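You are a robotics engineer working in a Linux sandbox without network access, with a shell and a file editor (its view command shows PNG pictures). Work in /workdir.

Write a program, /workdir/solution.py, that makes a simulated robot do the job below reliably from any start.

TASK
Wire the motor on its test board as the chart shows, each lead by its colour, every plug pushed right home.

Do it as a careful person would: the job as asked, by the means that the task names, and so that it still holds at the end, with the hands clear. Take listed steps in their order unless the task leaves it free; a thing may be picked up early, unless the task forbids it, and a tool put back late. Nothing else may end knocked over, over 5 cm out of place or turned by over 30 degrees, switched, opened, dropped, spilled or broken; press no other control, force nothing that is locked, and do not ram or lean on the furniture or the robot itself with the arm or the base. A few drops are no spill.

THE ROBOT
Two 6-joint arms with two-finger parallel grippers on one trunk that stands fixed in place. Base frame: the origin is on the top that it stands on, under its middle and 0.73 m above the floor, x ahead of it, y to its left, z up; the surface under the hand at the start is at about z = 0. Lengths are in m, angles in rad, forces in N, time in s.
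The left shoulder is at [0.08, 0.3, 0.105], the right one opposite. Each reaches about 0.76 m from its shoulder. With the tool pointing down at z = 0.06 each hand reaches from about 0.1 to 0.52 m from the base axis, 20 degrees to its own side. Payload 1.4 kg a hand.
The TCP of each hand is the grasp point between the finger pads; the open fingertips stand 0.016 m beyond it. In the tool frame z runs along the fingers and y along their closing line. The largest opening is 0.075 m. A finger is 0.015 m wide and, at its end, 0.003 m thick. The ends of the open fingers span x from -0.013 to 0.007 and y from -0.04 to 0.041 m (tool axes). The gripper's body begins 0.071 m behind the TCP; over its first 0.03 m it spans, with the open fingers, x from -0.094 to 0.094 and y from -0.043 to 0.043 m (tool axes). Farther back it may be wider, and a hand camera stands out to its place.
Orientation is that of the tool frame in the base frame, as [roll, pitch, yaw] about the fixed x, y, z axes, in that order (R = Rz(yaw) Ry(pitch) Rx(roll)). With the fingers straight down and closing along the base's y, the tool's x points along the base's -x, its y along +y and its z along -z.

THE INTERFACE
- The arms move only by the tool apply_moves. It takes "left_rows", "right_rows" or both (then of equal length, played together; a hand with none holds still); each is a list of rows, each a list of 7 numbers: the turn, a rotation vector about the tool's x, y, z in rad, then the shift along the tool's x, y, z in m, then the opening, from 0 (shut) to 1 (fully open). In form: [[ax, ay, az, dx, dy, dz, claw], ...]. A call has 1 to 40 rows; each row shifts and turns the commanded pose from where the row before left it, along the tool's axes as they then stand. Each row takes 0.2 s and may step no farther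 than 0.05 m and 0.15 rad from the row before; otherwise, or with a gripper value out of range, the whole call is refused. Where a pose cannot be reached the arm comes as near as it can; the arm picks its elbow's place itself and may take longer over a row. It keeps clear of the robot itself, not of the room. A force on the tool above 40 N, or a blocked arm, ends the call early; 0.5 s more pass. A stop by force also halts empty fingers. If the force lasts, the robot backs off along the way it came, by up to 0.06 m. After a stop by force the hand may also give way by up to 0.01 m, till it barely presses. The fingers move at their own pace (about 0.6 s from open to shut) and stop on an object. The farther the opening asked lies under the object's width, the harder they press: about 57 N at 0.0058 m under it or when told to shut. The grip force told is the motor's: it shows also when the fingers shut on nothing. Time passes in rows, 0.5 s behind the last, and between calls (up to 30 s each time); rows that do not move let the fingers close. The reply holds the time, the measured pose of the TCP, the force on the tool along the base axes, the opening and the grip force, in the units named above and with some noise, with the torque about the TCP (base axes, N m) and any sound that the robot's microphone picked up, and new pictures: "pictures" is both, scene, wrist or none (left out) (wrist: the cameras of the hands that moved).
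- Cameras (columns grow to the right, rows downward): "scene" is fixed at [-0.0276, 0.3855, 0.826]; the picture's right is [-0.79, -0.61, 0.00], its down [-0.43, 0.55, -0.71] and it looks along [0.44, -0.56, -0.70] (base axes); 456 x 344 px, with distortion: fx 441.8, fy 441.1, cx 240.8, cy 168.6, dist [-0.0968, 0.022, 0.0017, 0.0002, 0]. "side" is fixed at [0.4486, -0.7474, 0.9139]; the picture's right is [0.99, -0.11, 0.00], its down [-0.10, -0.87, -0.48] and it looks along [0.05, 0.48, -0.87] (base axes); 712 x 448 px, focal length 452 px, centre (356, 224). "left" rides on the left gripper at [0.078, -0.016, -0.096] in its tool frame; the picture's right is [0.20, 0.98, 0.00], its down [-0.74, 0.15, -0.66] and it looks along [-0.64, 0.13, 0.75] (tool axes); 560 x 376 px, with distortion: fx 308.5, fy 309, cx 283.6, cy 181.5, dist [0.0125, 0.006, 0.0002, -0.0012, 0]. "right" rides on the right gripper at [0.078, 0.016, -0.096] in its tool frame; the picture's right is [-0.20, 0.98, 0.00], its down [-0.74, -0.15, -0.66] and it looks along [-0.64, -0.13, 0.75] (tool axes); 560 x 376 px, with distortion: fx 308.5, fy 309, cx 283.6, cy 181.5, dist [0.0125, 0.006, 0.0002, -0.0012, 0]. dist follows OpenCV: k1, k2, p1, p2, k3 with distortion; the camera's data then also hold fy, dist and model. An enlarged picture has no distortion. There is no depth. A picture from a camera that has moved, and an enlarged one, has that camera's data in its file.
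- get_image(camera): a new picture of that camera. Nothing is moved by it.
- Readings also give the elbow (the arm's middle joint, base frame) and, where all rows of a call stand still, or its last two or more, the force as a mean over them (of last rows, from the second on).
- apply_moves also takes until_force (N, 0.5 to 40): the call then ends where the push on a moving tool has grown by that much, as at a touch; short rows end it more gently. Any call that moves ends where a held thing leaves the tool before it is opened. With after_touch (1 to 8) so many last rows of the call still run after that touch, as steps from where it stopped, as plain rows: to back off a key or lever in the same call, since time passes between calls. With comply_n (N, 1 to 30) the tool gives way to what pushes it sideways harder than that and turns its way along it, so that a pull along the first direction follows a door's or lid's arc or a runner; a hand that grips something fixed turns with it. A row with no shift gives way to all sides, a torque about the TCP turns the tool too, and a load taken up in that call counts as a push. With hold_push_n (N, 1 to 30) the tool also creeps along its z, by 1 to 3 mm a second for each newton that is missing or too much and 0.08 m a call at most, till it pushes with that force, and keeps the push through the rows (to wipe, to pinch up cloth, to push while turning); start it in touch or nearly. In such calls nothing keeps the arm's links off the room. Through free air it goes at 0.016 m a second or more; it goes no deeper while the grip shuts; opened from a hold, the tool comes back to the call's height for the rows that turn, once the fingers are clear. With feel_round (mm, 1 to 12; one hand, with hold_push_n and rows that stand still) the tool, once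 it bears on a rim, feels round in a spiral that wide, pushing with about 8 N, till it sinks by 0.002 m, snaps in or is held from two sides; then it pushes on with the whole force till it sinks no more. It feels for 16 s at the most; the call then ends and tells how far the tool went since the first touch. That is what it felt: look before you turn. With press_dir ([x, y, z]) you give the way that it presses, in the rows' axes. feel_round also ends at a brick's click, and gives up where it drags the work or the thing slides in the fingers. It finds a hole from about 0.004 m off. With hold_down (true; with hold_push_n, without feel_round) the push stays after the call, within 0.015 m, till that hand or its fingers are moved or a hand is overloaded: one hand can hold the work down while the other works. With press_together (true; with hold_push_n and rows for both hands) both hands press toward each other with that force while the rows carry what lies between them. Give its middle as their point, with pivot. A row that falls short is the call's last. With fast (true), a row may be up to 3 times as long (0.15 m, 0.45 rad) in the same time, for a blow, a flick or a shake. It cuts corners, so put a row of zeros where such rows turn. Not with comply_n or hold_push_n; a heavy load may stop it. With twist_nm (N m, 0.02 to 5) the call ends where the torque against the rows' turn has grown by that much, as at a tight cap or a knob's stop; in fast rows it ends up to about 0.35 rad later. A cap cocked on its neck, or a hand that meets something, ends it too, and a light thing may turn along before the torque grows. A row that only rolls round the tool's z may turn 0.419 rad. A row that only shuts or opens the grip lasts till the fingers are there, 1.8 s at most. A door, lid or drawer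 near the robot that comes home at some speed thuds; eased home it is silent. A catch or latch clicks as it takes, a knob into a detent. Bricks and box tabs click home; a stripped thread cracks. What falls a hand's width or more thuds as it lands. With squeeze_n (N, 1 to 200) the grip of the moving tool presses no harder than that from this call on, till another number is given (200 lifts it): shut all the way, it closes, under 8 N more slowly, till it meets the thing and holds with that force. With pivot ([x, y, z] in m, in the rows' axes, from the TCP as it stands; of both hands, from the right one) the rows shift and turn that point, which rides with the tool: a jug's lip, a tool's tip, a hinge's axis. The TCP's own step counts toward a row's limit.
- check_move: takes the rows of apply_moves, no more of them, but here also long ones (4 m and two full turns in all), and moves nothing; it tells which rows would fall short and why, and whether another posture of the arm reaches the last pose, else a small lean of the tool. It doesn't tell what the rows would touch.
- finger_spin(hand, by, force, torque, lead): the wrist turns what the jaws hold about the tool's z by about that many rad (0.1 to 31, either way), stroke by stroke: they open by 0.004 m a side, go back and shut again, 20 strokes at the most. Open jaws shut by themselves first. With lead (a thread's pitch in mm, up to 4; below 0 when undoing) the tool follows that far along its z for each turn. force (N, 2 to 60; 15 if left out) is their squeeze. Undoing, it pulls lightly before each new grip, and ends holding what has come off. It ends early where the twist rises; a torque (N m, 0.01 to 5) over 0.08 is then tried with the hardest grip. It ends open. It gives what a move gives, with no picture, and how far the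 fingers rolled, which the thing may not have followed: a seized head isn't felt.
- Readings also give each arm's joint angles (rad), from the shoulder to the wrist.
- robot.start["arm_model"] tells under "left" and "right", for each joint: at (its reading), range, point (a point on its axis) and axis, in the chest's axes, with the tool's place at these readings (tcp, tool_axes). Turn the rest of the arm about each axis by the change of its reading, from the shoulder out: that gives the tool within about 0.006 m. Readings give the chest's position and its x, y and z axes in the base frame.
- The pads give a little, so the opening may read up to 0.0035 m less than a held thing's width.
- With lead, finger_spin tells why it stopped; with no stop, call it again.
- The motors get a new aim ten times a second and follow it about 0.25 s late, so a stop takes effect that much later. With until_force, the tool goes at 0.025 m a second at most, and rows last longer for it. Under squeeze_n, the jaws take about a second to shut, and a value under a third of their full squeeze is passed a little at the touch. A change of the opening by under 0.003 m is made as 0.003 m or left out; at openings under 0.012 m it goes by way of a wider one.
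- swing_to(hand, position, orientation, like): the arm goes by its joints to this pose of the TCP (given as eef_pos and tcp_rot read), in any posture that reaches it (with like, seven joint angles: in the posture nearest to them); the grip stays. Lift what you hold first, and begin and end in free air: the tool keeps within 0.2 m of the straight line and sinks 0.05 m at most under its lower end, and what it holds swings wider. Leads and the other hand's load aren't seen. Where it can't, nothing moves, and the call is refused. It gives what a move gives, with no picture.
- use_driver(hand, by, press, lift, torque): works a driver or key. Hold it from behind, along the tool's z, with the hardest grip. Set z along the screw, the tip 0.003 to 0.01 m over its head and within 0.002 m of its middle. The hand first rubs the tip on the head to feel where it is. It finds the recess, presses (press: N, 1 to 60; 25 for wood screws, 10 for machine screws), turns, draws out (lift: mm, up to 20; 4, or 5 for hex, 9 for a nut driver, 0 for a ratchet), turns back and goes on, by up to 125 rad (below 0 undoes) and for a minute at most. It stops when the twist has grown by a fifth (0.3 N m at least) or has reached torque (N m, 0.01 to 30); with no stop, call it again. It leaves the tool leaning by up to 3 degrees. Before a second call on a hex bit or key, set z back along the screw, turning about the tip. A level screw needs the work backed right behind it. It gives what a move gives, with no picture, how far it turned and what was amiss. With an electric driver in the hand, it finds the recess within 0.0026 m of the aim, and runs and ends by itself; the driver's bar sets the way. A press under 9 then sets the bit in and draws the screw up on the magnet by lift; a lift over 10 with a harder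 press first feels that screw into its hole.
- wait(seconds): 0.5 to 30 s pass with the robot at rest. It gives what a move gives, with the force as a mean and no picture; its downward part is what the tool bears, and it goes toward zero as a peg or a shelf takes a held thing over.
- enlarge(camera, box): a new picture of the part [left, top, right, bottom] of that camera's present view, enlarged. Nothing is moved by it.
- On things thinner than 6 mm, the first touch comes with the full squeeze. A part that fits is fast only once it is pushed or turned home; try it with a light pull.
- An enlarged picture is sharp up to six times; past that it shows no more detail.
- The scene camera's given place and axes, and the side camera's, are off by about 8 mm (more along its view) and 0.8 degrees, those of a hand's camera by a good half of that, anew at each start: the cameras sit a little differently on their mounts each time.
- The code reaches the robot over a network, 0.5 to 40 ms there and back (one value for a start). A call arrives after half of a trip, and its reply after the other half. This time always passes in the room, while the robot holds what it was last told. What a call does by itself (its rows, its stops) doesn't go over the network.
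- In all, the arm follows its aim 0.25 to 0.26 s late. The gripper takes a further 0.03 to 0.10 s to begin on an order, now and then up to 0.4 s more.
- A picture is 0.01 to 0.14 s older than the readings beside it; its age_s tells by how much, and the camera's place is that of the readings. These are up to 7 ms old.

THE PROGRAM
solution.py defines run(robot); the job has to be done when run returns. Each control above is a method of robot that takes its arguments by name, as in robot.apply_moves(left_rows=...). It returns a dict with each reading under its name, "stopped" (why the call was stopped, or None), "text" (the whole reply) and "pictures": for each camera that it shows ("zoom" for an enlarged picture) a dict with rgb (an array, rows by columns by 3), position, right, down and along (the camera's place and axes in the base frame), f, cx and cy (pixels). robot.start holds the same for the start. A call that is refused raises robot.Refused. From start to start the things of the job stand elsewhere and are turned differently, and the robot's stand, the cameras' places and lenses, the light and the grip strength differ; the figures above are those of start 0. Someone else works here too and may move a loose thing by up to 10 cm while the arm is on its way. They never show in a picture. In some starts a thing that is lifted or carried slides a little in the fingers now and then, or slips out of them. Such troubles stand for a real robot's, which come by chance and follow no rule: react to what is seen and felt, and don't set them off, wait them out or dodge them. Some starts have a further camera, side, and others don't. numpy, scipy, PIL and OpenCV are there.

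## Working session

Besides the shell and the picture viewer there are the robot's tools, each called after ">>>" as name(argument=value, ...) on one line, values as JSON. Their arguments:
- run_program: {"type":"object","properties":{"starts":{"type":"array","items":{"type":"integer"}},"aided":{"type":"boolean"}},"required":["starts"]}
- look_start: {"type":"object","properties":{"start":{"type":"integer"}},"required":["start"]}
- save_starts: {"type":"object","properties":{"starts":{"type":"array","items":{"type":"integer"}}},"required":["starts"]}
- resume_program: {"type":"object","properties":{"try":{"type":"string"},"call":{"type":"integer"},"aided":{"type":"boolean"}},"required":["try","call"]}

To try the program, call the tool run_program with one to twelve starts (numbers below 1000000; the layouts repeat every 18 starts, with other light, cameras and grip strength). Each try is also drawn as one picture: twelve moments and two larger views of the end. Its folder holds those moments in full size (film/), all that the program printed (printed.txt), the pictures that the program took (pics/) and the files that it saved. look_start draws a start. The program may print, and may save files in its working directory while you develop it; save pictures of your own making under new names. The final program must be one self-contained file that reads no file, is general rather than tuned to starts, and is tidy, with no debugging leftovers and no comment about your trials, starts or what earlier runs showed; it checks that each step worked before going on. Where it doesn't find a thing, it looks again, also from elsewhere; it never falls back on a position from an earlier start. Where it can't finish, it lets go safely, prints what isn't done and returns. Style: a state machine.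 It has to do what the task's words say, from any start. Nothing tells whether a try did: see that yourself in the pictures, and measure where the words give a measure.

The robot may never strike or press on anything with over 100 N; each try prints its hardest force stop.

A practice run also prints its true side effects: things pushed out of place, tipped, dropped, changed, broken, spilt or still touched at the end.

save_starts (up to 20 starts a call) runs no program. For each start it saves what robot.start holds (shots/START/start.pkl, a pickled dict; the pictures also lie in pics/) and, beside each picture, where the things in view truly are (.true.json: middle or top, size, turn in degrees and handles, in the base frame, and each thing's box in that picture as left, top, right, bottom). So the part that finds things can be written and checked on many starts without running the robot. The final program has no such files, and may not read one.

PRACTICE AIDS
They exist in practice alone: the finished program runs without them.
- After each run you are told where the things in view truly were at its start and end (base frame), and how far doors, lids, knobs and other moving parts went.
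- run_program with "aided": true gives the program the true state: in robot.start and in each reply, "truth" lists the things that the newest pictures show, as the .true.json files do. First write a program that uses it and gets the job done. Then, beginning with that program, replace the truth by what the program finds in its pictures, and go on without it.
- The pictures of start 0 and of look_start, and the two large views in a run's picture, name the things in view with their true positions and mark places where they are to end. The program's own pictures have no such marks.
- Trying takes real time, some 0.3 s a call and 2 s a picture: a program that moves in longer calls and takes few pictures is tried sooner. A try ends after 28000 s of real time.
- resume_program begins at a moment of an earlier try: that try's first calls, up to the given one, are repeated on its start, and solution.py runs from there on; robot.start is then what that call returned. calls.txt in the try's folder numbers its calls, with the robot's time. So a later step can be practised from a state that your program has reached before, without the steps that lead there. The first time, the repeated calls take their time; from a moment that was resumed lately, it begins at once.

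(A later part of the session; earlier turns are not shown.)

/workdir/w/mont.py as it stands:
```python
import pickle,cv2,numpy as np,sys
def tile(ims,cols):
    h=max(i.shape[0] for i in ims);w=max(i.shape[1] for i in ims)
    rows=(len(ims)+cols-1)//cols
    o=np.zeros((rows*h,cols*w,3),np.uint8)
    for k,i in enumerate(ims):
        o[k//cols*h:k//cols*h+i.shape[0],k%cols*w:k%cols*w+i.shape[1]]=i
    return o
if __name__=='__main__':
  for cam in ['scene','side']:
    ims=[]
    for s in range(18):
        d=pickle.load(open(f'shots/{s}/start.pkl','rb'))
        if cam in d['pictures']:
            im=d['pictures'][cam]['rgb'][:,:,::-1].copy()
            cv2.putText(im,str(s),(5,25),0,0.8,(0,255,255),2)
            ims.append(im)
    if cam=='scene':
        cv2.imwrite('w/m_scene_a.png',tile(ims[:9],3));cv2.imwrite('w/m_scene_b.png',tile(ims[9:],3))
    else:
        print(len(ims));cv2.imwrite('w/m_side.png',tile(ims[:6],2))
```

View /workdir/w/a.png

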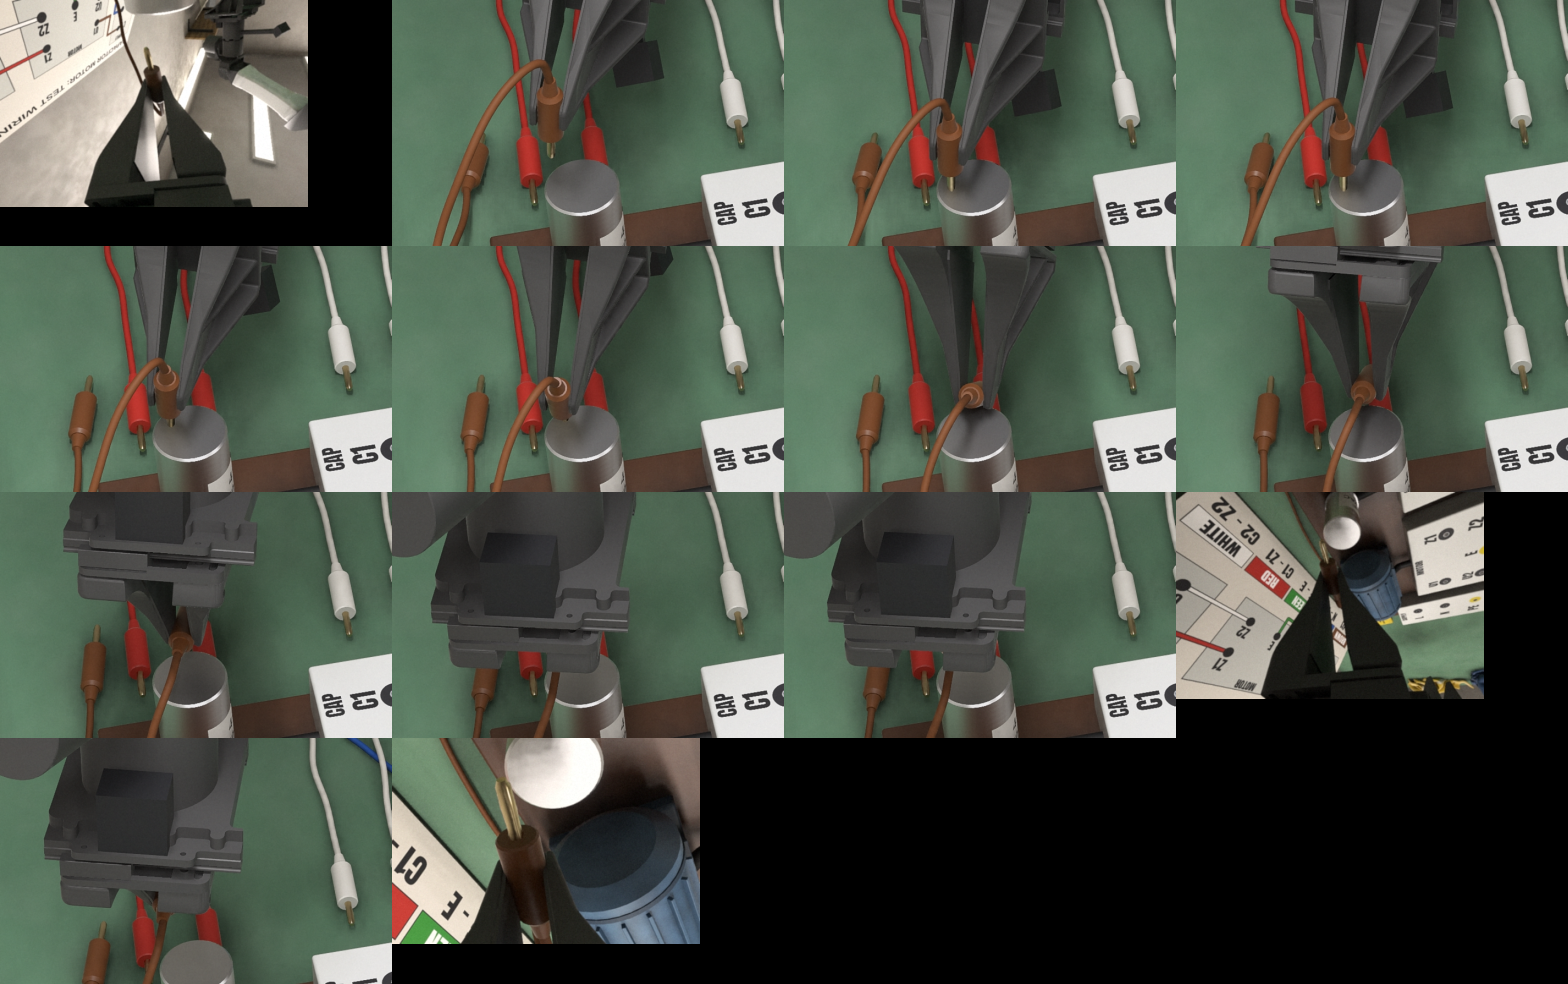

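```bash
cd /workdir; ls; ls w runs; wc -l w/*.py; cat w/base.py w/kin.py
```

```text
pics
runs
shots
solution.py
start0
w
runs:
002_start2
003_start2
004_start13
005_start13
006_start13
007_start13
008_start13
009_start13
010_start13

w:
a.png
b.png
b2.py
ba.py
base.py
c1.py
e1.py
ex.py
k1.py
k2.py
kin.py
last.sh
m_scene_a.png
m_scene_b.png
m_side.png
mk.sh
model.py
mont.py
res.pkl
t.py
vis.py
   21 w/b2.py
   27 w/ba.py
   14 w/base.py
   25 w/c1.py
   21 w/e1.py
   40 w/ex.py
   20 w/k1.py
   16 w/k2.py
   33 w/kin.py
    1 w/model.py
   21 w/mont.py
    8 w/t.py
  128 w/vis.py
  375 total
import time
import numpy as np, cv2
from scipy.spatial.transform import Rotation as Rot
def pose_of(r,h):
    T=np.eye(4);T[:3,:3]=Rot.from_euler('xyz',r[h+'_tcp_rot']).as_matrix();T[:3,3]=r[h+'_eef_pos'];return T
def rows_between(A,B,claw,step=0.04,turn=0.12):
    rv=Rot.from_matrix(A[:3,:3].T@B[:3,:3]).as_rotvec()
    n=max(1,int(np.ceil(max(np.linalg.norm(rv)/turn,np.linalg.norm(B[:3,3]-A[:3,3])/step))))
    rows=[];R=A[:3,:3].copy();dp=(B[:3,3]-A[:3,3])/n
    for i in range(n):
        rows.append([*(rv/n),*(R.T@dp),claw]);R=R@Rot.from_rotvec(rv/n).as_matrix()
    return [[float(v) for v in r] for r in rows]
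def mk(p,yaw=0,tilt=0):
    T=np.eye(4);T[:3,:3]=Rot.from_euler('z',yaw,degrees=True).as_matrix()@Rot.from_euler('y',-tilt,degrees=True).as_matrix()@np.diag([-1.,1,-1]);T[:3,3]=p;return T
import numpy as np, cv2
from scipy.spatial.transform import Rotation as Rot
def rotv(v):
    return cv2.Rodrigues(np.asarray(v,float))[0]
def logr(R):
    return Rot.from_matrix(R).as_rotvec()
class Chain:
    USED=[0,1,3,4,5,6]
    def __init__(s,model,chest):
        u=s.USED
        s.at=np.array(model['at'])[u];rg=np.array(model['range'])[u];s.lo,s.hi=rg[:,0],rg[:,1]
        s.pt=np.array(model['point'])[u]+chest
        s.ax=np.array(model['axis'])[u];s.ax/=np.linalg.norm(s.ax,axis=1)[:,None]
        s.T0=np.eye(4);s.T0[:3,:3]=Rot.from_matrix(np.array(model['tool_axes']).T).as_matrix();s.T0[:3,3]=np.array(model['tcp'])+chest
    def frames(s,q):
        T=np.eye(4);P=[];A=[]
        for i in range(6):
            P.append(T[:3,:3]@s.pt[i]+T[:3,3]);A.append(T[:3,:3]@s.ax[i])
            M=np.eye(4);M[:3,:3]=rotv(s.ax[i]*(q[i]-s.at[i]));M[:3,3]=s.pt[i]-M[:3,:3]@s.pt[i]
            T=T@M
        return T@s.T0,np.array(P),np.array(A)
    def fk(s,q): return s.frames(q)[0]
    def ik(s,G,q,margin=0.0,it=40):
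        q=np.array(q,float)
        for k in range(it):
            T,P,A=s.frames(q)
            e=np.r_[G[:3,3]-T[:3,3],0.2*logr(G[:3,:3]@T[:3,:3].T)]
            if np.linalg.norm(e)<1e-4:break
            J=np.vstack([np.cross(A,T[:3,3]-P).T,0.2*A.T])
            d=np.linalg.solve(J.T@J+1e-4*np.eye(6),J.T@e)
            d*=min(1,0.5/np.abs(d).max())
            q=np.clip(q+d,s.lo+margin,s.hi-margin)
        return q,np.linalg.norm(e)
```

```bash
cd /workdir; cat w/vis.py w/ex.py w/mk.sh w/last.sh; cat w/model.py | cut -c1-1500
```

```text
import numpy as np, cv2
from scipy import ndimage as ndi
from kin import rotv, logr, Rot
TOP=0.046
SOCK=dict(L=(-.110,.010),N=(-.110,-.035),PE=(-.110,-.080),U1=(-.038,-.035),U2=(-.038,-.080),E=(.007,-.080),Z1=(.052,-.035),Z2=(.052,-.080),C1=(.126,-.035),C2=(.126,-.080))
BLOCKS=[(-.156,-.087,-.105,.045),(-.060,.075,-.105,.005),(.098,.155,-.105,.005)]
DISC=0.0085
def inv(T):
    o=np.eye(4);o[:3,:3]=T[:3,:3].T;o[:3,3]=-T[:3,:3].T@T[:3,3];return o
def ap(T,P): return np.asarray(P)@T[:3,:3].T+T[:3,3]
def tw(x):
    T=np.eye(4);T[:3,:3]=rotv(x[3:6]);T[:3,3]=x[:3];return T
def flat(x,y,yaw,z=0.):
    return tw([x,y,z,0,0,yaw])
class View:
    def __init__(s,p):
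        s.rgb=np.asarray(p['rgb']).astype(np.float32);s.h,s.w=s.rgb.shape[:2]
        s.fx=p['f'];s.fy=p.get('fy',p['f']);s.cx,s.cy=p['cx'],p['cy'];s.d=np.array(p.get('dist',np.zeros(5)),float)
        s.T=np.eye(4);s.T[:3,:3]=Rot.from_matrix(np.c_[p['right'],p['down'],p['along']]).as_matrix();s.T[:3,3]=p['position']
    def px(s,P):
        z=np.maximum(P[...,2],1e-3);x=np.clip(P[...,0]/z,-1.6,1.6);y=np.clip(P[...,1]/z,-1.6,1.6);r=x*x+y*y;k1,k2,p1,p2,k3=s.d
        g=1+r*(k1+r*(k2+r*k3))
        return np.stack([s.cx+s.fx*(x*g+2*p1*x*y+p2*(r+2*x*x)),s.cy+s.fy*(y*g+p1*(r+2*y*y)+2*p2*x*y)],-1)
    def ray(s,uv):
        uv=np.asarray(uv,float);K=np.array([[s.fx,0,s.cx],[0,s.fy,s.cy],[0,0,1]])
        n=cv2.undistortPoints(uv.reshape(-1,1,2),K,s.d).reshape(uv.shape)
        return np.concatenate([n,np.ones(uv.shape[:-1]+(1,))],-1)
    def sample(s,uv,im=None):
        im=s.rgb if im is None else im
        m=uv.astype(np.float32)
        return cv2.remap(im,m[...,0],m[...,1],cv2.INTER_LINEAR,borderMode=cv2.BORDER_CONSTANT,borderValue=(np.nan,)*4)
def grid(x0,x1,y0,y1,res,z):
    X,Y=np.meshgrid(np.arange(x0,x1,res),np.arange(y0,y1,res));return np.stack([X,Y,np.full_like(X,z)],-1)
def disc_map(b,res):
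    def k(r0,r1):
        n=int(r1/res)+1;X,Y=np.meshgrid(np.arange(-n,n+1)*res,np.arange(-n,n+1)*res);r=np.hypot(X,Y);return ((r>=r0)&(r<=r1)).astype(np.float32),np.arctan2(Y,X)
    ki,_=k(0.003,0.007);ko,an=k(0.009,0.012)
    ins=cv2.filter2D(b,-1,ki/ki.sum())
    outs=[]
    for i in range(6):
        kk=ko*(np.cos(an-i*np.pi/3)>0.86);outs.append(cv2.filter2D(b,-1,kk/kk.sum()))
    out=np.sort(outs,0)[1]
    return np.clip((out-ins)/(out+ins+20),0,0.4)
def coarse(v,CB,span=0.04,turn=8,res=0.0015):
    G=grid(-.22,.22,-.17,.1,res,TOP);b=np.nan_to_num(v.sample(v.px(ap(CB,G)))[...,2])
    D=cv2.GaussianBlur(cv2.dilate(disc_map(b,res),np.ones((3,3))),(0,0),1.5)
    S=np.array(list(SOCK.values()));best=(-1,)
    o=np.arange(-span,span,res);X,Y=np.meshgrid(o,o)
    for a in np.radians(np.arange(-turn,turn+.1,1)):
        P=S@np.array([[np.cos(a),np.sin(a)],[-np.sin(a),np.cos(a)]])
        sc=sum(cv2.remap(D,((X+p[0]+.22)/res).astype('f4'),((Y+p[1]+.17)/res).astype('f4'),cv2.INTER_LINEAR) for p in P)-0.2*(X*X+Y*Y)/span**2
        i=np.unravel_index(sc.argmax(),sc.shape)
        if sc[i]>best[0]:best=(sc[i],X[i],Y[i],a)
    return CB@flat(*best[1:]),best[0]
def model_edges():
    P=[];N=[];I=[]
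    a=np.arange(20)*np.pi/10;c=np.c_[np.cos(a),np.sin(a)]
    for k,s in enumerate(SOCK.values()):
        P+=list(np.array(s)+DISC*c);N+=list(c);I+=[k]*20
    for k,(x0,x1,y0,y1) in enumerate(BLOCKS):
        for j,(p,q,n) in enumerate((((x0,y0),(x0,y1),(1,0)),((x1,y0),(x1,y1),(-1,0)),((x0,y0),(x1,y0),(0,1)),((x0,y1),(x1,y1),(0,-1)))):
            p,q=np.array(p),np.array(q);m=int(np.linalg.norm(q-p)/0.008)
            for t in (np.arange(m)+.5)/m:P.append(p+t*(q-p));N.append(n);I.append(10+4*k+j)
    return np.c_[P,np.full(len(P),TOP)],np.c_[N,np.zeros(len(N))],np.array(I)
EP,EN,EI=model_edges()
def edges(v,CB,reach):
    t=np.linspace(-reach-.0015,reach+.0015,41)
    uv=v.px(ap(CB,EP[:,None]+EN[:,None]*t[None,:,None]))
    b=v.sample(uv)[...,2];ok=np.isfinite(b).all(1);b=np.nan_to_num(b)
    st=t[1]-t[0];w=max(1,int(round(.001/st)))
    g=ndi.gaussian_filter1d(b,w*.6,axis=1,order=1);g[:,:w+1]=0;g[:,-w-1:]=0
    i=np.clip(g.argmax(1),1,39);n=np.arange(len(i))
    lo,hi=b[n,np.clip(i-2*w,0,40)],b[n,np.clip(i+2*w,0,40)]
    con=(hi-lo)/(hi+lo+10)
    white=np.percentile(hi[ok&(con>.2)],70) if (ok&(con>.2)).any() else 255
    ok&=(con>np.where(EI<10,.2,.08))&(hi>.6*white)
    a,c,d=g[n,i-1],g[n,i],g[n,i+1];off=t[i]+st*np.clip(.5*(a-d)/np.minimum(a-2*c+d,-1e-6),-1,1)
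    return off,ok
def refine(v,CB,prior=None):
    prior=CB if prior is None else prior
    for reach in (.004,.003,.002,.0015):
        off,ok=edges(v,CB,reach)
        if ok.sum()<10:return CB,None,ok
        Q=ap(CB,EP+EN*off[:,None])[ok];Q/=Q[:,2:];P,N=EP[ok],EN[ok]
        Tn=np.c_[-N[:,1],N[:,0],N[:,2]]
        base=np.where(EI[ok]<10,1,.3)
        for it in range(5):
            X=ap(CB,P);tg=Tn@CB[:3,:3].T;m=np.cross(Q,tg);m/=np.linalg.norm(m,axis=1)[:,None]
            e=(X*m).sum(1);J=np.c_[m,np.cross(X,m)]
            sig=np.maximum(X[:,2]/v.fx*.6,.0002)
            w=base/sig**2/(1+(e/(sig*max(1,reach/.0015)*1.5))**2)**2
            D=CB@inv(prior);x0=np.r_[D[:3,3],logr(D[:3,:3])];W=np.diag(1/np.array([.03]*3+[.1]*3)**2)
            CB=tw(-np.linalg.solve(J.T@(J*w[:,None])+W,J.T@(w*e)+W@x0))@CB
    off,ok=edges(v,CB,.0015)
    return CB,off,ok
def ramp(x,a,b): return np.clip((x-a)/(b-a),0,1)
def likeness(rgb,colour):
    c=np.log(np.nan_to_num(rgb)+4);a=c[...,0]-c[...,1]-.02;b=c[...,2]-c[...,1]+.06
    m=np.hypot(a,b);h=np.degrees(np.arctan2(b,a));v=np.nan_to_num(rgb).max(-1)
    def hue(h0,w0,w1): return ramp(np.abs((h-h0+180)%360-180),w1,w0)
    if colour=='red':return hue(-3,14,24)*ramp(m,.35,.6)
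    if colour=='brown':return hue(-38,16,26)*ramp(m,.12,.24)*ramp(m,1.1,.9)
    if colour=='blue':return hue(128,16,28)*ramp(m,.3,.5)
    if colour=='green':return hue(-138,16,28)*ramp(m,.36,.54)
    if colour=='white':return ramp(m,.2,.1)*ramp(v,55,85)
    if colour=='gold':return hue(-70,22,40)*ramp(m,.08,.18)*ramp(v,45,90)
def lying(v,WC,colour,z=0.006,res=0.001,far=0.35):
    c=WC[:3,3];G=grid(c[0]-far,c[0]+far,c[1]-far,c[1]+far,res,z)
    P=ap(inv(WC),G);im=v.sample(v.px(P));im[P[...,2]<.03]=np.nan
    M=likeness(im,colour).astype('f4');Au=likeness(im,'gold').astype('f4')
    D=cv2.distanceTransform((cv2.GaussianBlur(M,(0,0),1)>.5).astype('u1'),cv2.DIST_L2,3)
    iy,ix=np.nonzero((D>=3.5)&(D<16))
    if not len(iy):return []
    if len(iy)>6000:k=np.linspace(0,len(iy)-1,6000).astype(int);iy,ix=iy[k],ix[k]
    def pts(s,t):return np.array([(a,b) for a in s for b in t],'f4')
    parts=[(M,pts([-12,-8,-4,0,4,8,12],[-4,0,4]),1),(M,pts([-18,-21,-25,-29],[0]),.4),(Au,pts([20,23,26],[0]),.5),
           (M,pts([18,20],[-4.5,4.5]),-.6),(M,pts([-20,-24],[-5.5,5.5]),-.4),(M,pts([-10,-3,4,11],[-8.5,8.5]),-.6)]
    ang=np.radians(np.arange(0,360,5));S=np.zeros((len(iy),len(ang)),'f4')
    for j,a in enumerate(ang):
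        ca,sa=np.float32(np.cos(a)),np.float32(np.sin(a))
        for I,p,w in parts:
            S[:,j]+=w*cv2.remap(I,ix[:,None].astype('f4')+p[:,0]*ca-p[:,1]*sa,iy[:,None].astype('f4')+p[:,0]*sa+p[:,1]*ca,cv2.INTER_LINEAR).mean(1)
    out=[];s=S.max(1)
    for i in np.argsort(-s):
        if s[i]<.8 or len(out)>=4:break
        p=G[iy[i],ix[i]];a=ang[S[i].argmax()];d=np.array([np.cos(a),np.sin(a),0])
        if all(abs((p-q)@e)>.028 or abs(np.cross(p-q,e)[2])>.009 for q,e,_ in out):out.append((p,d,float(s[i])))
    return out
import pickle
np.set_printoptions(precision=4,suppress=True,linewidth=170)
class X:
    def __init__(s,robot):
        s.robot=robot;s.r=robot.start;s.log=[];s.C={h:pose_of(s.r,h) for h in('left','right')};s.claw={h:(1 if s.r[h+'_finger_gap']>.07 else 0) for h in s.C};s.f=open('log.txt','w')
    def p(s,*a): print(*a,file=s.f,flush=True)
    def note(s,h,tag):
        r=s.r;T=pose_of(r,h);s.p(tag,r['t'],T[:3,3],'err',np.round((T[:3,3]-s.C[h][:3,3])*1000,1),np.round(np.degrees(logr(T[:3,:3]@s.C[h][:3,:3].T)),1),'F',r[h+'_contact_force'],'gap',r[h+'_finger_gap'],r[h+'_gripper_force'],r['stopped'],[l for l in r['text'].split('\n') if not l.startswith(('left_','right_','chest','t:','left joints','right joints','truth'))])
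    def go(s,h,T,claw=None,step=.04,turn=.12,still=2,tag='go',**k):
        claw=s.claw[h] if claw is None else claw;s.claw[h]=claw
        rows=rows_between(s.C[h],T,claw,step,turn)+[[0,0,0,0,0,0,claw]]*still;s.C[h]=T.copy()
        s.r=s.robot.apply_moves(**{h+'_rows':rows},**k);s.note(h,tag);s.log.append(s.r)
        if s.r['stopped']:s.C[h]=pose_of(s.r,h)
        return s.r
    def move(s,h,d,**k):
        T=s.C[h].copy();T[:3,3]+=d;return s.go(h,T,**k)
    def turn(s,h,deg,**k):
        return s.go(h,s.C[h]@tw([0,0,0,0,np.radians(deg),0]),**k)
    def zoom(s,cam,pt,half,p):
        v=np.array(pt)-p['position'];z=v@p['along']
        u,w=p['cx']+p['f']*(v@p['right'])/z,p['cy']+p['f']*(v@p['down'])/z;h=p['f']*half/z
        H,W=p['rgb'].shape[:2];a=H/W;u=np.clip(u,h,W-h);w=np.clip(w,h*a,H-h*a)
        q=s.robot.enlarge(camera=cam,box=[int(u-h),int(w-h*a),int(u+h),int(w+h*a)]);s.log.append(q);return q
    def save(s): pickle.dump(s.log,open('log.pkl','wb'))
    def pick(s,colour,near,yaw,tilt,along=0,depth=0.0,squeeze=200,h='right'):
        p=np.array([*near,0.]);R=mk(p,yaw,tilt)
        for z in(.06,.02):
            T=R.copy();T[:3,3]=p+[0,0,z]-0.016*R[:3,2]
            r=s.go(h,T,claw=.45,pictures='wrist');v=View(r['pictures'][h])
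            c=lying(v,v.T,colour);s.p(c)
            q,d,_=min(c,key=lambda c:np.linalg.norm(c[0]-p));p=q+along*d-(pose_of(r,h)[:3,3]-T[:3,3]);p[2]=0
        T[:3,3]=p+[0,0,.012]-0.016*R[:3,2]+(0.006-depth)*R[:3,2]*[1,1,0]/-R[2,2]
        s.go(h,T,pictures='wrist')
        s.move(h,[0,0,-.025],until_force=5,still=0,tag='touch',step=.002)
        s.move(h,[0,0,.0],claw=0,squeeze_n=squeeze,still=6,pictures='wrist')
KP=np.array([80,80,80,15,10,10.])
def chain(h): return Chain(MODEL[h],np.array([0,0,.105]))
def qof(r,h): return np.array(r[h+'_joint angles'])[Chain.USED]
def pushed(c,q,F,at):
    T,P,A=c.frames(q);J=np.cross(A,at-P);return q+(J@F)/KP
#!/bin/bash
# concat libs + experiment into solution.py
cd /workdir; cat w/base.py w/kin.py w/vis.py w/model.py w/ex.py "$1" | grep -v "^from kin\|^from vis\|^from base" > solution.py
#!/bin/bash
# last.sh cols scale [n]
cd /workdir; D=$(ls -d runs/* | tail -1); echo $D; cut -c1-250 $D/log.txt; tail -n 5 $D/printed.txt | cut -c1-300; rm -f w/a.png; python3 w/t.py w/a.png $1 $2 $(ls $D/pics/*.png | grep -v /000_ | tail -${3:-100})
MODEL={'left': {'at': [0.00838, 0.43982, 0.0, 1.33099, 1.38125, 1.56102, 0.01379], 'range': [[-2.58309, 3.01942], [-1.53589, 2.05949], [0.0, 0.0], [0.03491, 3.05433], [-1.53589, 1.53589], [0.03491, 3.10669], [-2.05949, 2.05949]], 'point': [[0.06, 0.3, -0.0409], [0.08, 0.2998, 0.0], [0.08, 0.2998, 0.0], [0.1924, 0.2989, 0.2389], [0.4444, 0.2967, 0.249], [0.4832, 0.2964, 0.1746], [0.4433, 0.2964, 0.1397]], 'axis': [[0.0, 0.0, -1.0], [0.0084, 1.0, 0.0], [0.0, 0.0, 0.0], [0.0084, 1.0, 0.0], [0.0084, 1.0, 0.0], [0.9999, -0.0084, -0.0106], [0.0106, 0.0096, 0.9999]], 'slides': [False, False, False, False, False, False, False], 'tcp': [0.3979, 0.2949, 0.0092], 'tool_axes': [[-0.9999, -0.0054, 0.0107], [-0.0055,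 0.9999, -0.0096], [-0.0106, -0.0096, -0.9999]]}, 'right': {'at': [0.00716, 0.45309, 0.0, 1.28299, 1.42419, 1.55858, 0.01518], 'range': [[-2.58309, 3.01942], [-1.53589, 2.05949], [0.0, 0.0], [0.03491, 3.05433], [-1.53589, 1.53589], [0.03491, 3.10669], [-2.05949, 2.05949]], 'point': [[0.06, -0.3, -0.0409], [0.08, -0.2998, 0.0], [0.08, -0.2998, 0.0], [0.1955, -0.299, 0.2374], [0.4471, -0.2972, 0.2563], [0.4852, -0.297, 0.1816], [0.445, -0.2968, 0.147]], 'axis': [[0.0, 0.0, 1.0], [-0.0072, 1.0, 0.0], [0.0, 0.0, 0.0], [-0.0072, 1.0, 0.0], [-0.0072, 1.0, 0.0], [-0.9998, -0.0072, 0.0185], [-0.0186, 0.0121, -0.9998]], 'slides': [False, False, False, False, False, False, False], 'tcp': [0.3986, -0.2949, 0.0169], 'tool_axes': [[-0.9998, 0.0079, 0.0187], [0.0082, 0.9999, 0.012], [-0.0186
```

View /workdir/start0/pics/000_scene.png

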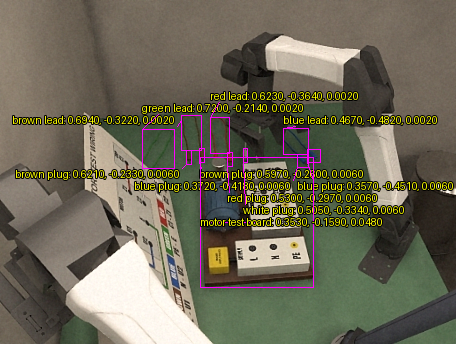

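```bash
cd /workdir; ls shots/13/pics runs/008_start13 runs/008_start13/film runs/008_start13/pics; python3 w/t.py w/a.png 2 1.2 shots/13/pics/*.png; cat w/t.py; cat w/e1.py w/c1.py
```

```text
runs/008_start13:
calls.txt
film
film.png
log.pkl
log.txt
pics
printed.txt
solution.py

runs/008_start13/film:
00_24s.png
01_30s.png
02_30s.png
03_36s.png
04_42s.png
05_42s.png
06_48s.png
07_48s.png
08_54s.png
09_60s.png
10_60s.png
11_60s.png

runs/008_start13/pics:
019_zoom.json
019_zoom.png
020_side.json
020_side.png
022_zoom.json
022_zoom.png
024_zoom.json
024_zoom.png
026_zoom.json
026_zoom.png
029_zoom.json
029_zoom.png
031_zoom.json
031_zoom.png
033_zoom.json
033_zoom.png
034_zoom.json
034_zoom.png
036_zoom.json
036_zoom.png
039_zoom.json
039_zoom.png
041_zoom.json
041_zoom.png
043_zoom.json
043_zoom.png
045_zoom.json
045_zoom.png
048_zoom.json
048_zoom.png
050_zoom.json
050_zoom.png
053_zoom.json
053_zoom.png
055_zoom.json
055_zoom.png
058_zoom.json
058_zoom.png
060_zoom.json
060_zoom.png
063_zoom.json
063_zoom.png

shots/13/pics:
000_left.json
000_left.png
000_left.true.json
000_right.json
000_right.png
000_right.true.json
000_scene.json
000_scene.png
000_scene.true.json
000_side.json
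000_side.png
000_side.true.json
import sys,cv2
sys.path.insert(0,'/workdir/w')
from mont import tile
# usage: t.py out cols scale files...
ims=[cv2.imread(f) for f in sys.argv[4:]]
s=float(sys.argv[3])
ims=[cv2.resize(i,None,fx=s,fy=s,interpolation=cv2.INTER_AREA if s<1 else cv2.INTER_CUBIC) for i in ims]
cv2.imwrite(sys.argv[1],tile(ims,int(sys.argv[2])))
def run(robot):
    x=X(robot);P=robot.get_image(camera='side')['pictures'];c=chain('right');h='right'
    def plug(at,half=.09):
        q=x.zoom('side',at,half,P['side'])
        t=[t for t in q['truth'] if t['name']=='brown plug']
        if t:t=max(t,key=lambda t:t['centre'][2]);x.p('   plug',t['centre'],t['tilt'],t['yaw']);return np.array(t['centre'])
    at=np.array([.357,.014,.09]);yaw=70;L=.037;e=np.array([np.cos(np.radians(yaw)),np.sin(np.radians(yaw)),0])
    def pose(beta,phi,dz=0):
        T=mk([0,0,0],yaw,beta);f=np.radians(phi);d=np.sin(f)*e-[0,0,np.cos(f)]
        T[:3,3]=at-L*d-.011*T[:3,2]+[0,0,dz];return T
    x.go(h,mk([.38,-.1,.18],0,20))
    x.go(h,pose(60,0,.06))
    x.go(h,pose(92,0,.02),pictures='wrist');plug(at+[0,0,.04])
    q=qof(x.r,h)
    def press(beta,phi,F,dz=0):
        nonlocal q
        T=pose(beta,phi,dz);q,err=c.ik(T,q);x.go(h,c.fk(pushed(c,q,np.array([0,0,-F]),at)),step=.006,turn=.04,still=1,tag=f'{beta} {phi} {F} {err:.3f} '+str(T[:3,3]));plug(at+[0,0,.04])
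    for a in((92,0,2),(92,0,6),(80,0,6),(70,0,6),(55,0,6),(40,0,6),(25,0,6),(10,0,6),(10,0,0)):press(*a)
    x.move(h,[0,0,.03],squeeze_n=200,still=5,pictures='wrist');plug(at+[0,0,.07])
    x.log.append(robot.enlarge(camera='right',box=[190,60,400,200]))
    x.save()
import sys,pickle,json;sys.path.insert(0,'w')
from vis import *;from mont import tile
np.set_printoptions(precision=2,suppress=True,linewidth=170)
img=np.full((700,900,3),255,'uint8');ims=[]
col=dict(brown=(20,70,140),red=(0,0,255),blue=(255,0,0),green=(0,200,0),white=(128,128,128))
def ch(c):
    c=np.log(np.asarray(c,float)+4);return c[0]-c[1],c[2]-c[1]
def put(c,k,r=3):
    a,b=ch(c);cv2.circle(img,(int(400+a*220),int(350-b*220)),r,k,-1)
for s in range(18):
    d=pickle.load(open(f'shots/{s}/start.pkl','rb'))
    for cam in('scene','side','right'):
        im=d['pictures'][cam]['rgb']
        for t in json.load(open(f'shots/{s}/pics/000_{cam}.true.json'))['things']:
            if 'plug' in t['name'] and 'box' in t:
                l,tp,r,b=t['box']
                if min(l,tp)<2 or r>im.shape[1]-2 or b>im.shape[0]-2:continue
                put(im[(tp+b)//2,(l+r)//2],col[t['name'][:-5]],4 if cam=='right' else 2)
                put(im[tp,l],(0,0,0),1)
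    ims.append(cv2.resize(d['pictures']['right']['rgb'][:,:,::-1],None,fx=.5,fy=.5,interpolation=cv2.INTER_AREA))
for a in np.arange(-1.5,2.1,.5):
    cv2.line(img,(int(400+a*220),0),(int(400+a*220),700),(220,220,220));cv2.line(img,(0,int(350-a*220)),(900,int(350-a*220)),(220,220,220))
cv2.circle(img,(400,350),8,(0,0,0))
t=tile(ims,5)
cv2.imwrite('w/a.png',img);cv2.imwrite('w/b.png',t)
```

View /workdir/w/a.png

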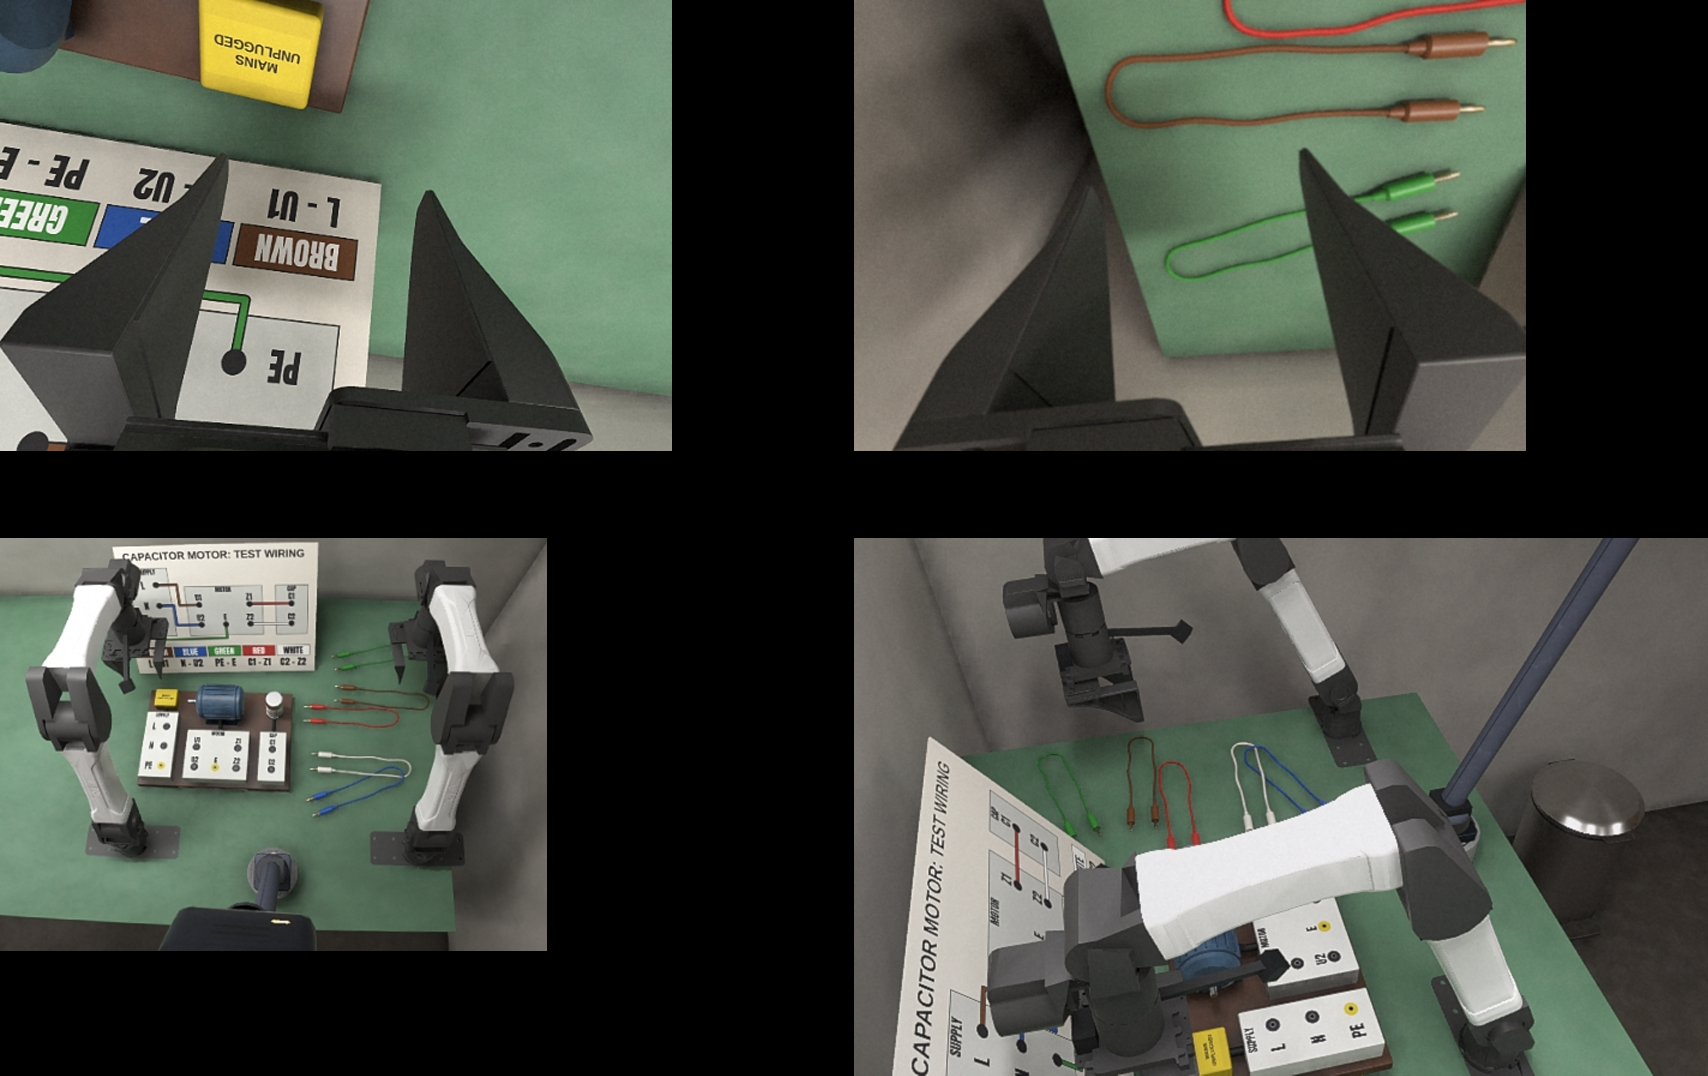

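```bash
cd /workdir; cat runs/008_start13/log.txt | cut -c1-220; sed -n '/^def run/,$p' runs/008_start13/solution.py; cat runs/008_start13/calls.txt | cut -c1-140 | head -24
```

```text
go 25.3 [0.2555 0.0831 0.1091] err [0. 0. 0.] [0. 0. 0.] F [0.2, -0.2, 0.6] gap 0.0105 58.0 None []
[0.271, 0.084, 0.084] 8 -152.0
go 26.6 [0.2567 0.084  0.1048] err [ 1.2  0.9 -4.3] [-1.3 -0.8 -0.9] F [0.7, 1.3, 0.4] gap 0.0105 57.9 None []
[0.271, 0.088, 0.08] 2 -152.0
go 28.2 [0.2559 0.0821 0.1095] err [ 0.4 -1.   0.4] [ 0.9 -1.5 -0.6] F [-0.3, -0.9, -0.7] gap 0.0105 58.0 None []
[0.267, 0.084, 0.084] 11 -153.0
go 29.7 [0.2547 0.0823 0.108 ] err [-0.8 -0.8 -1.1] [ 1.5  0.2 -0.7] F [-0.4, -2.1, -1.6] gap 0.0105 58.7 None []
[0.27, 0.081, 0.084] 17 -155.0
go 31.3 [0.2551 0.0848 0.1031] err [-0.4  1.7 -6. ] [-0.2  0.8 -0.3] F [0.7, -0.6, -0.8] gap 0.0105 58.2 None []
[0.273, 0.086, 0.08] 13 -154.0
go 32.7 [0.2569 0.0813 0.1017] err [ 1.4 -1.8 -7.4] [-0.2 -1.4 -0.9] F [0.6, -0.2, -1.9] gap 0.0105 58.1 None []
[0.271, 0.082, 0.077] 9 -155.0
d [ 0.8403 -0.119   0.5289] [ 0.5132 -0.2449 -0.3547 -0.1396 -0.0273 -0.1387  0.    ]
[0.271, 0.082, 0.077] 9 -155.0
go 34.3 [0.2453 0.0842 0.1057] err [ 3.8 -0.9 -7.4] [-1.7 -0.6 -0.9] F [0.3, 1.5, 1.7] gap 0.0105 57.5 None []
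[0.261, 0.086, 0.08] 2 -155.0
go 35.7 [0.2411 0.0823 0.1066] err [ 3.6 -0.8 -7.5] [-1.5 -0.3 -0.8] F [0.1, 2.2, -0.3] gap 0.0105 57.8 None []
[0.257, 0.085, 0.081] 0 -155.0
go 37.0 [0.241  0.0819 0.1059] err [ 3.5 -0.2 -8.2] [-1.2 -0.2 -0.9] F [1.3, 1.6, 0.3] gap 0.0105 57.1 None []
[0.257, 0.085, 0.08] 0 -155.0
go 38.4 [0.2409 0.082  0.1076] err [ 3.4  0.9 -7.5] [-0.6 -0.1 -0.8] F [1.0, 1.8, 0.6] gap 0.0105 58.3 None []
[0.257, 0.085, 0.082] 1 -155.0
go 39.7 [0.2398 0.0825 0.1074] err [ 2.3  2.4 -6.7] [-0.1  0.  -0.8] F [0.0, 0.9, -0.6] gap 0.0105 57.9 None []
[0.256, 0.085, 0.082] 1 -155.0
F0 41.9 [0.2408 0.0849 0.1087] err [1.  2.4 7.2] [ 1.  -0.3  0.1] F [-0.7, -0.2, 0.6] gap 0.0105 58.4 None []
[0.257, 0.088, 0.084] 1 -155.0
F4 44.9 [0.2395 0.0816 0.0969] err [ 5.9 11.5 21.2] [ 4.3 -2.  -0.7] F [-0.1, -1.4, 3.0] gap 0.0105 57.7 None []
[0.257, 0.084, 0.073] 0 -155.0
F8 47.6 [0.2389 0.0817 0.0947] err [12.1 25.6 41.4] [ 9.  -4.  -1.3] F [-0.5, -0.1, 5.9] gap 0.0105 57.5 None []
[0.257, 0.084, 0.072] 0 -155.0
F12 50.6 [0.2379 0.082  0.088 ] err [18.5 41.8 59.3] [13.6 -5.9 -1.6] F [-1.2, -0.8, 10.2] gap 0.0105 58.2 None []
[0.257, 0.084, 0.066] 0 -155.0
F16 53.5 [0.2372 0.081  0.0807] err [25.6 58.1 74.8] [17.7 -7.9 -2.3] F [-1.0, -1.4, 14.5] gap 0.0105 58.1 None ['heard: snap']
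[0.257, 0.084, 0.061] 0 -155.0
F20 56.5 [0.2363 0.0797 0.075 ] err [33.  75.5 90. ] [ 21.9 -10.1  -2.8] F [-3.0, -3.2, 19.7] gap 0.0105 57.5 None []
[0.257, 0.084, 0.061] 0 -155.0
F25 59.7 [0.2354 0.0789 0.0717] err [ 42.9  99.2 107.3] [ 27.4 -12.7  -3.2] F [-2.5, -4.0, 23.6] gap 0.0105 57.8 None []
[0.257, 0.084, 0.061] 0 -155.0
def run(robot):
    x=X(robot);P=robot.get_image(camera='side')['pictures'];c=chain('right')
    def plug():
        q=x.zoom('side',[.257,.084,.06],.06,P['side'])
        t=max([t for t in q['truth'] if t['name']=='brown plug'],key=lambda t:t['centre'][2]);x.p(t['centre'],t['tilt'],t['yaw']);return np.array(t['centre']),t['tilt']
    def rot(v):
        T=x.C['right'].copy();T[:3,:3]=rotv(np.radians(v))@T[:3,:3];x.go('right',T)
    obs=[]
    for v in([0,0,0],[10,0,0],[-10,10,0],[-10,-10,0],[10,-10,0],[0,10,0]):
        rot(v);obs.append((pose_of(x.r,'right')[:3,:3],plug()[1]))
    from scipy.optimize import least_squares
    f=least_squares(lambda d:[np.degrees(np.arccos(-(R@d)[2]/np.linalg.norm(d)))-t for R,t in obs]+[np.linalg.norm(d)-1],[.8,0,.6]);d=f.x/np.linalg.norm(f.x);x.p('d',d,f.fun)
    for i in range(5):
        e=np.cross(pose_of(x.r,'right')[:3,:3]@d,[0,0,-1]);p,_=plug()
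        T=x.C['right'].copy();T[:3,:3]=rotv(e)@T[:3,:3];T[:3,3]+=np.array([.257,.084,.081])-p;x.go('right',T,still=3)
    plug()
    q0=qof(x.r,'right');T0=c.fk(q0);qc,_=c.ik(x.C['right']@inv(pose_of(x.r,'right'))@T0,q0)
    for dz,F in((.006,0),(.008,4),(.008,8),(.012,12),(.016,16),(.02,20),(.022,25)):
        T=T0.copy();T[2,3]-=dz;q,_=c.ik(T,q0);n=pushed(c,q,np.array([0,0,-F]),T[:3,3]+T[:3,2]*.012)+(qc-q0)*0
        prev=c.fk(qc);qc=n;x.go('right',x.C['right']@inv(prev)@c.fk(qc),step=.004,turn=.02,still=4,tag=f'F{F}');plug()
    x.save()
1 1.9 s apply_moves
2 5.7 s apply_moves
3 6.8 s apply_moves
4 8.4 s apply_moves
5 9.8 s apply_moves
6 12.5 s apply_moves
7 14.6 s apply_moves
8 14.7 s enlarge
9 16.2 s apply_moves
10 19.8 s apply_moves
11 22.7 s apply_moves
12 22.7 s enlarge
13 24.0 s apply_moves
14 24.1 s enlarge
15 24.1 s get_image
16 25.3 s apply_moves
17 25.3 s enlarge
18 26.6 s apply_moves
19 26.6 s enlarge
20 28.2 s apply_moves
21 28.2 s enlarge
22 29.7 s apply_moves
23 29.8 s enlarge
24 31.3 s apply_moves
```

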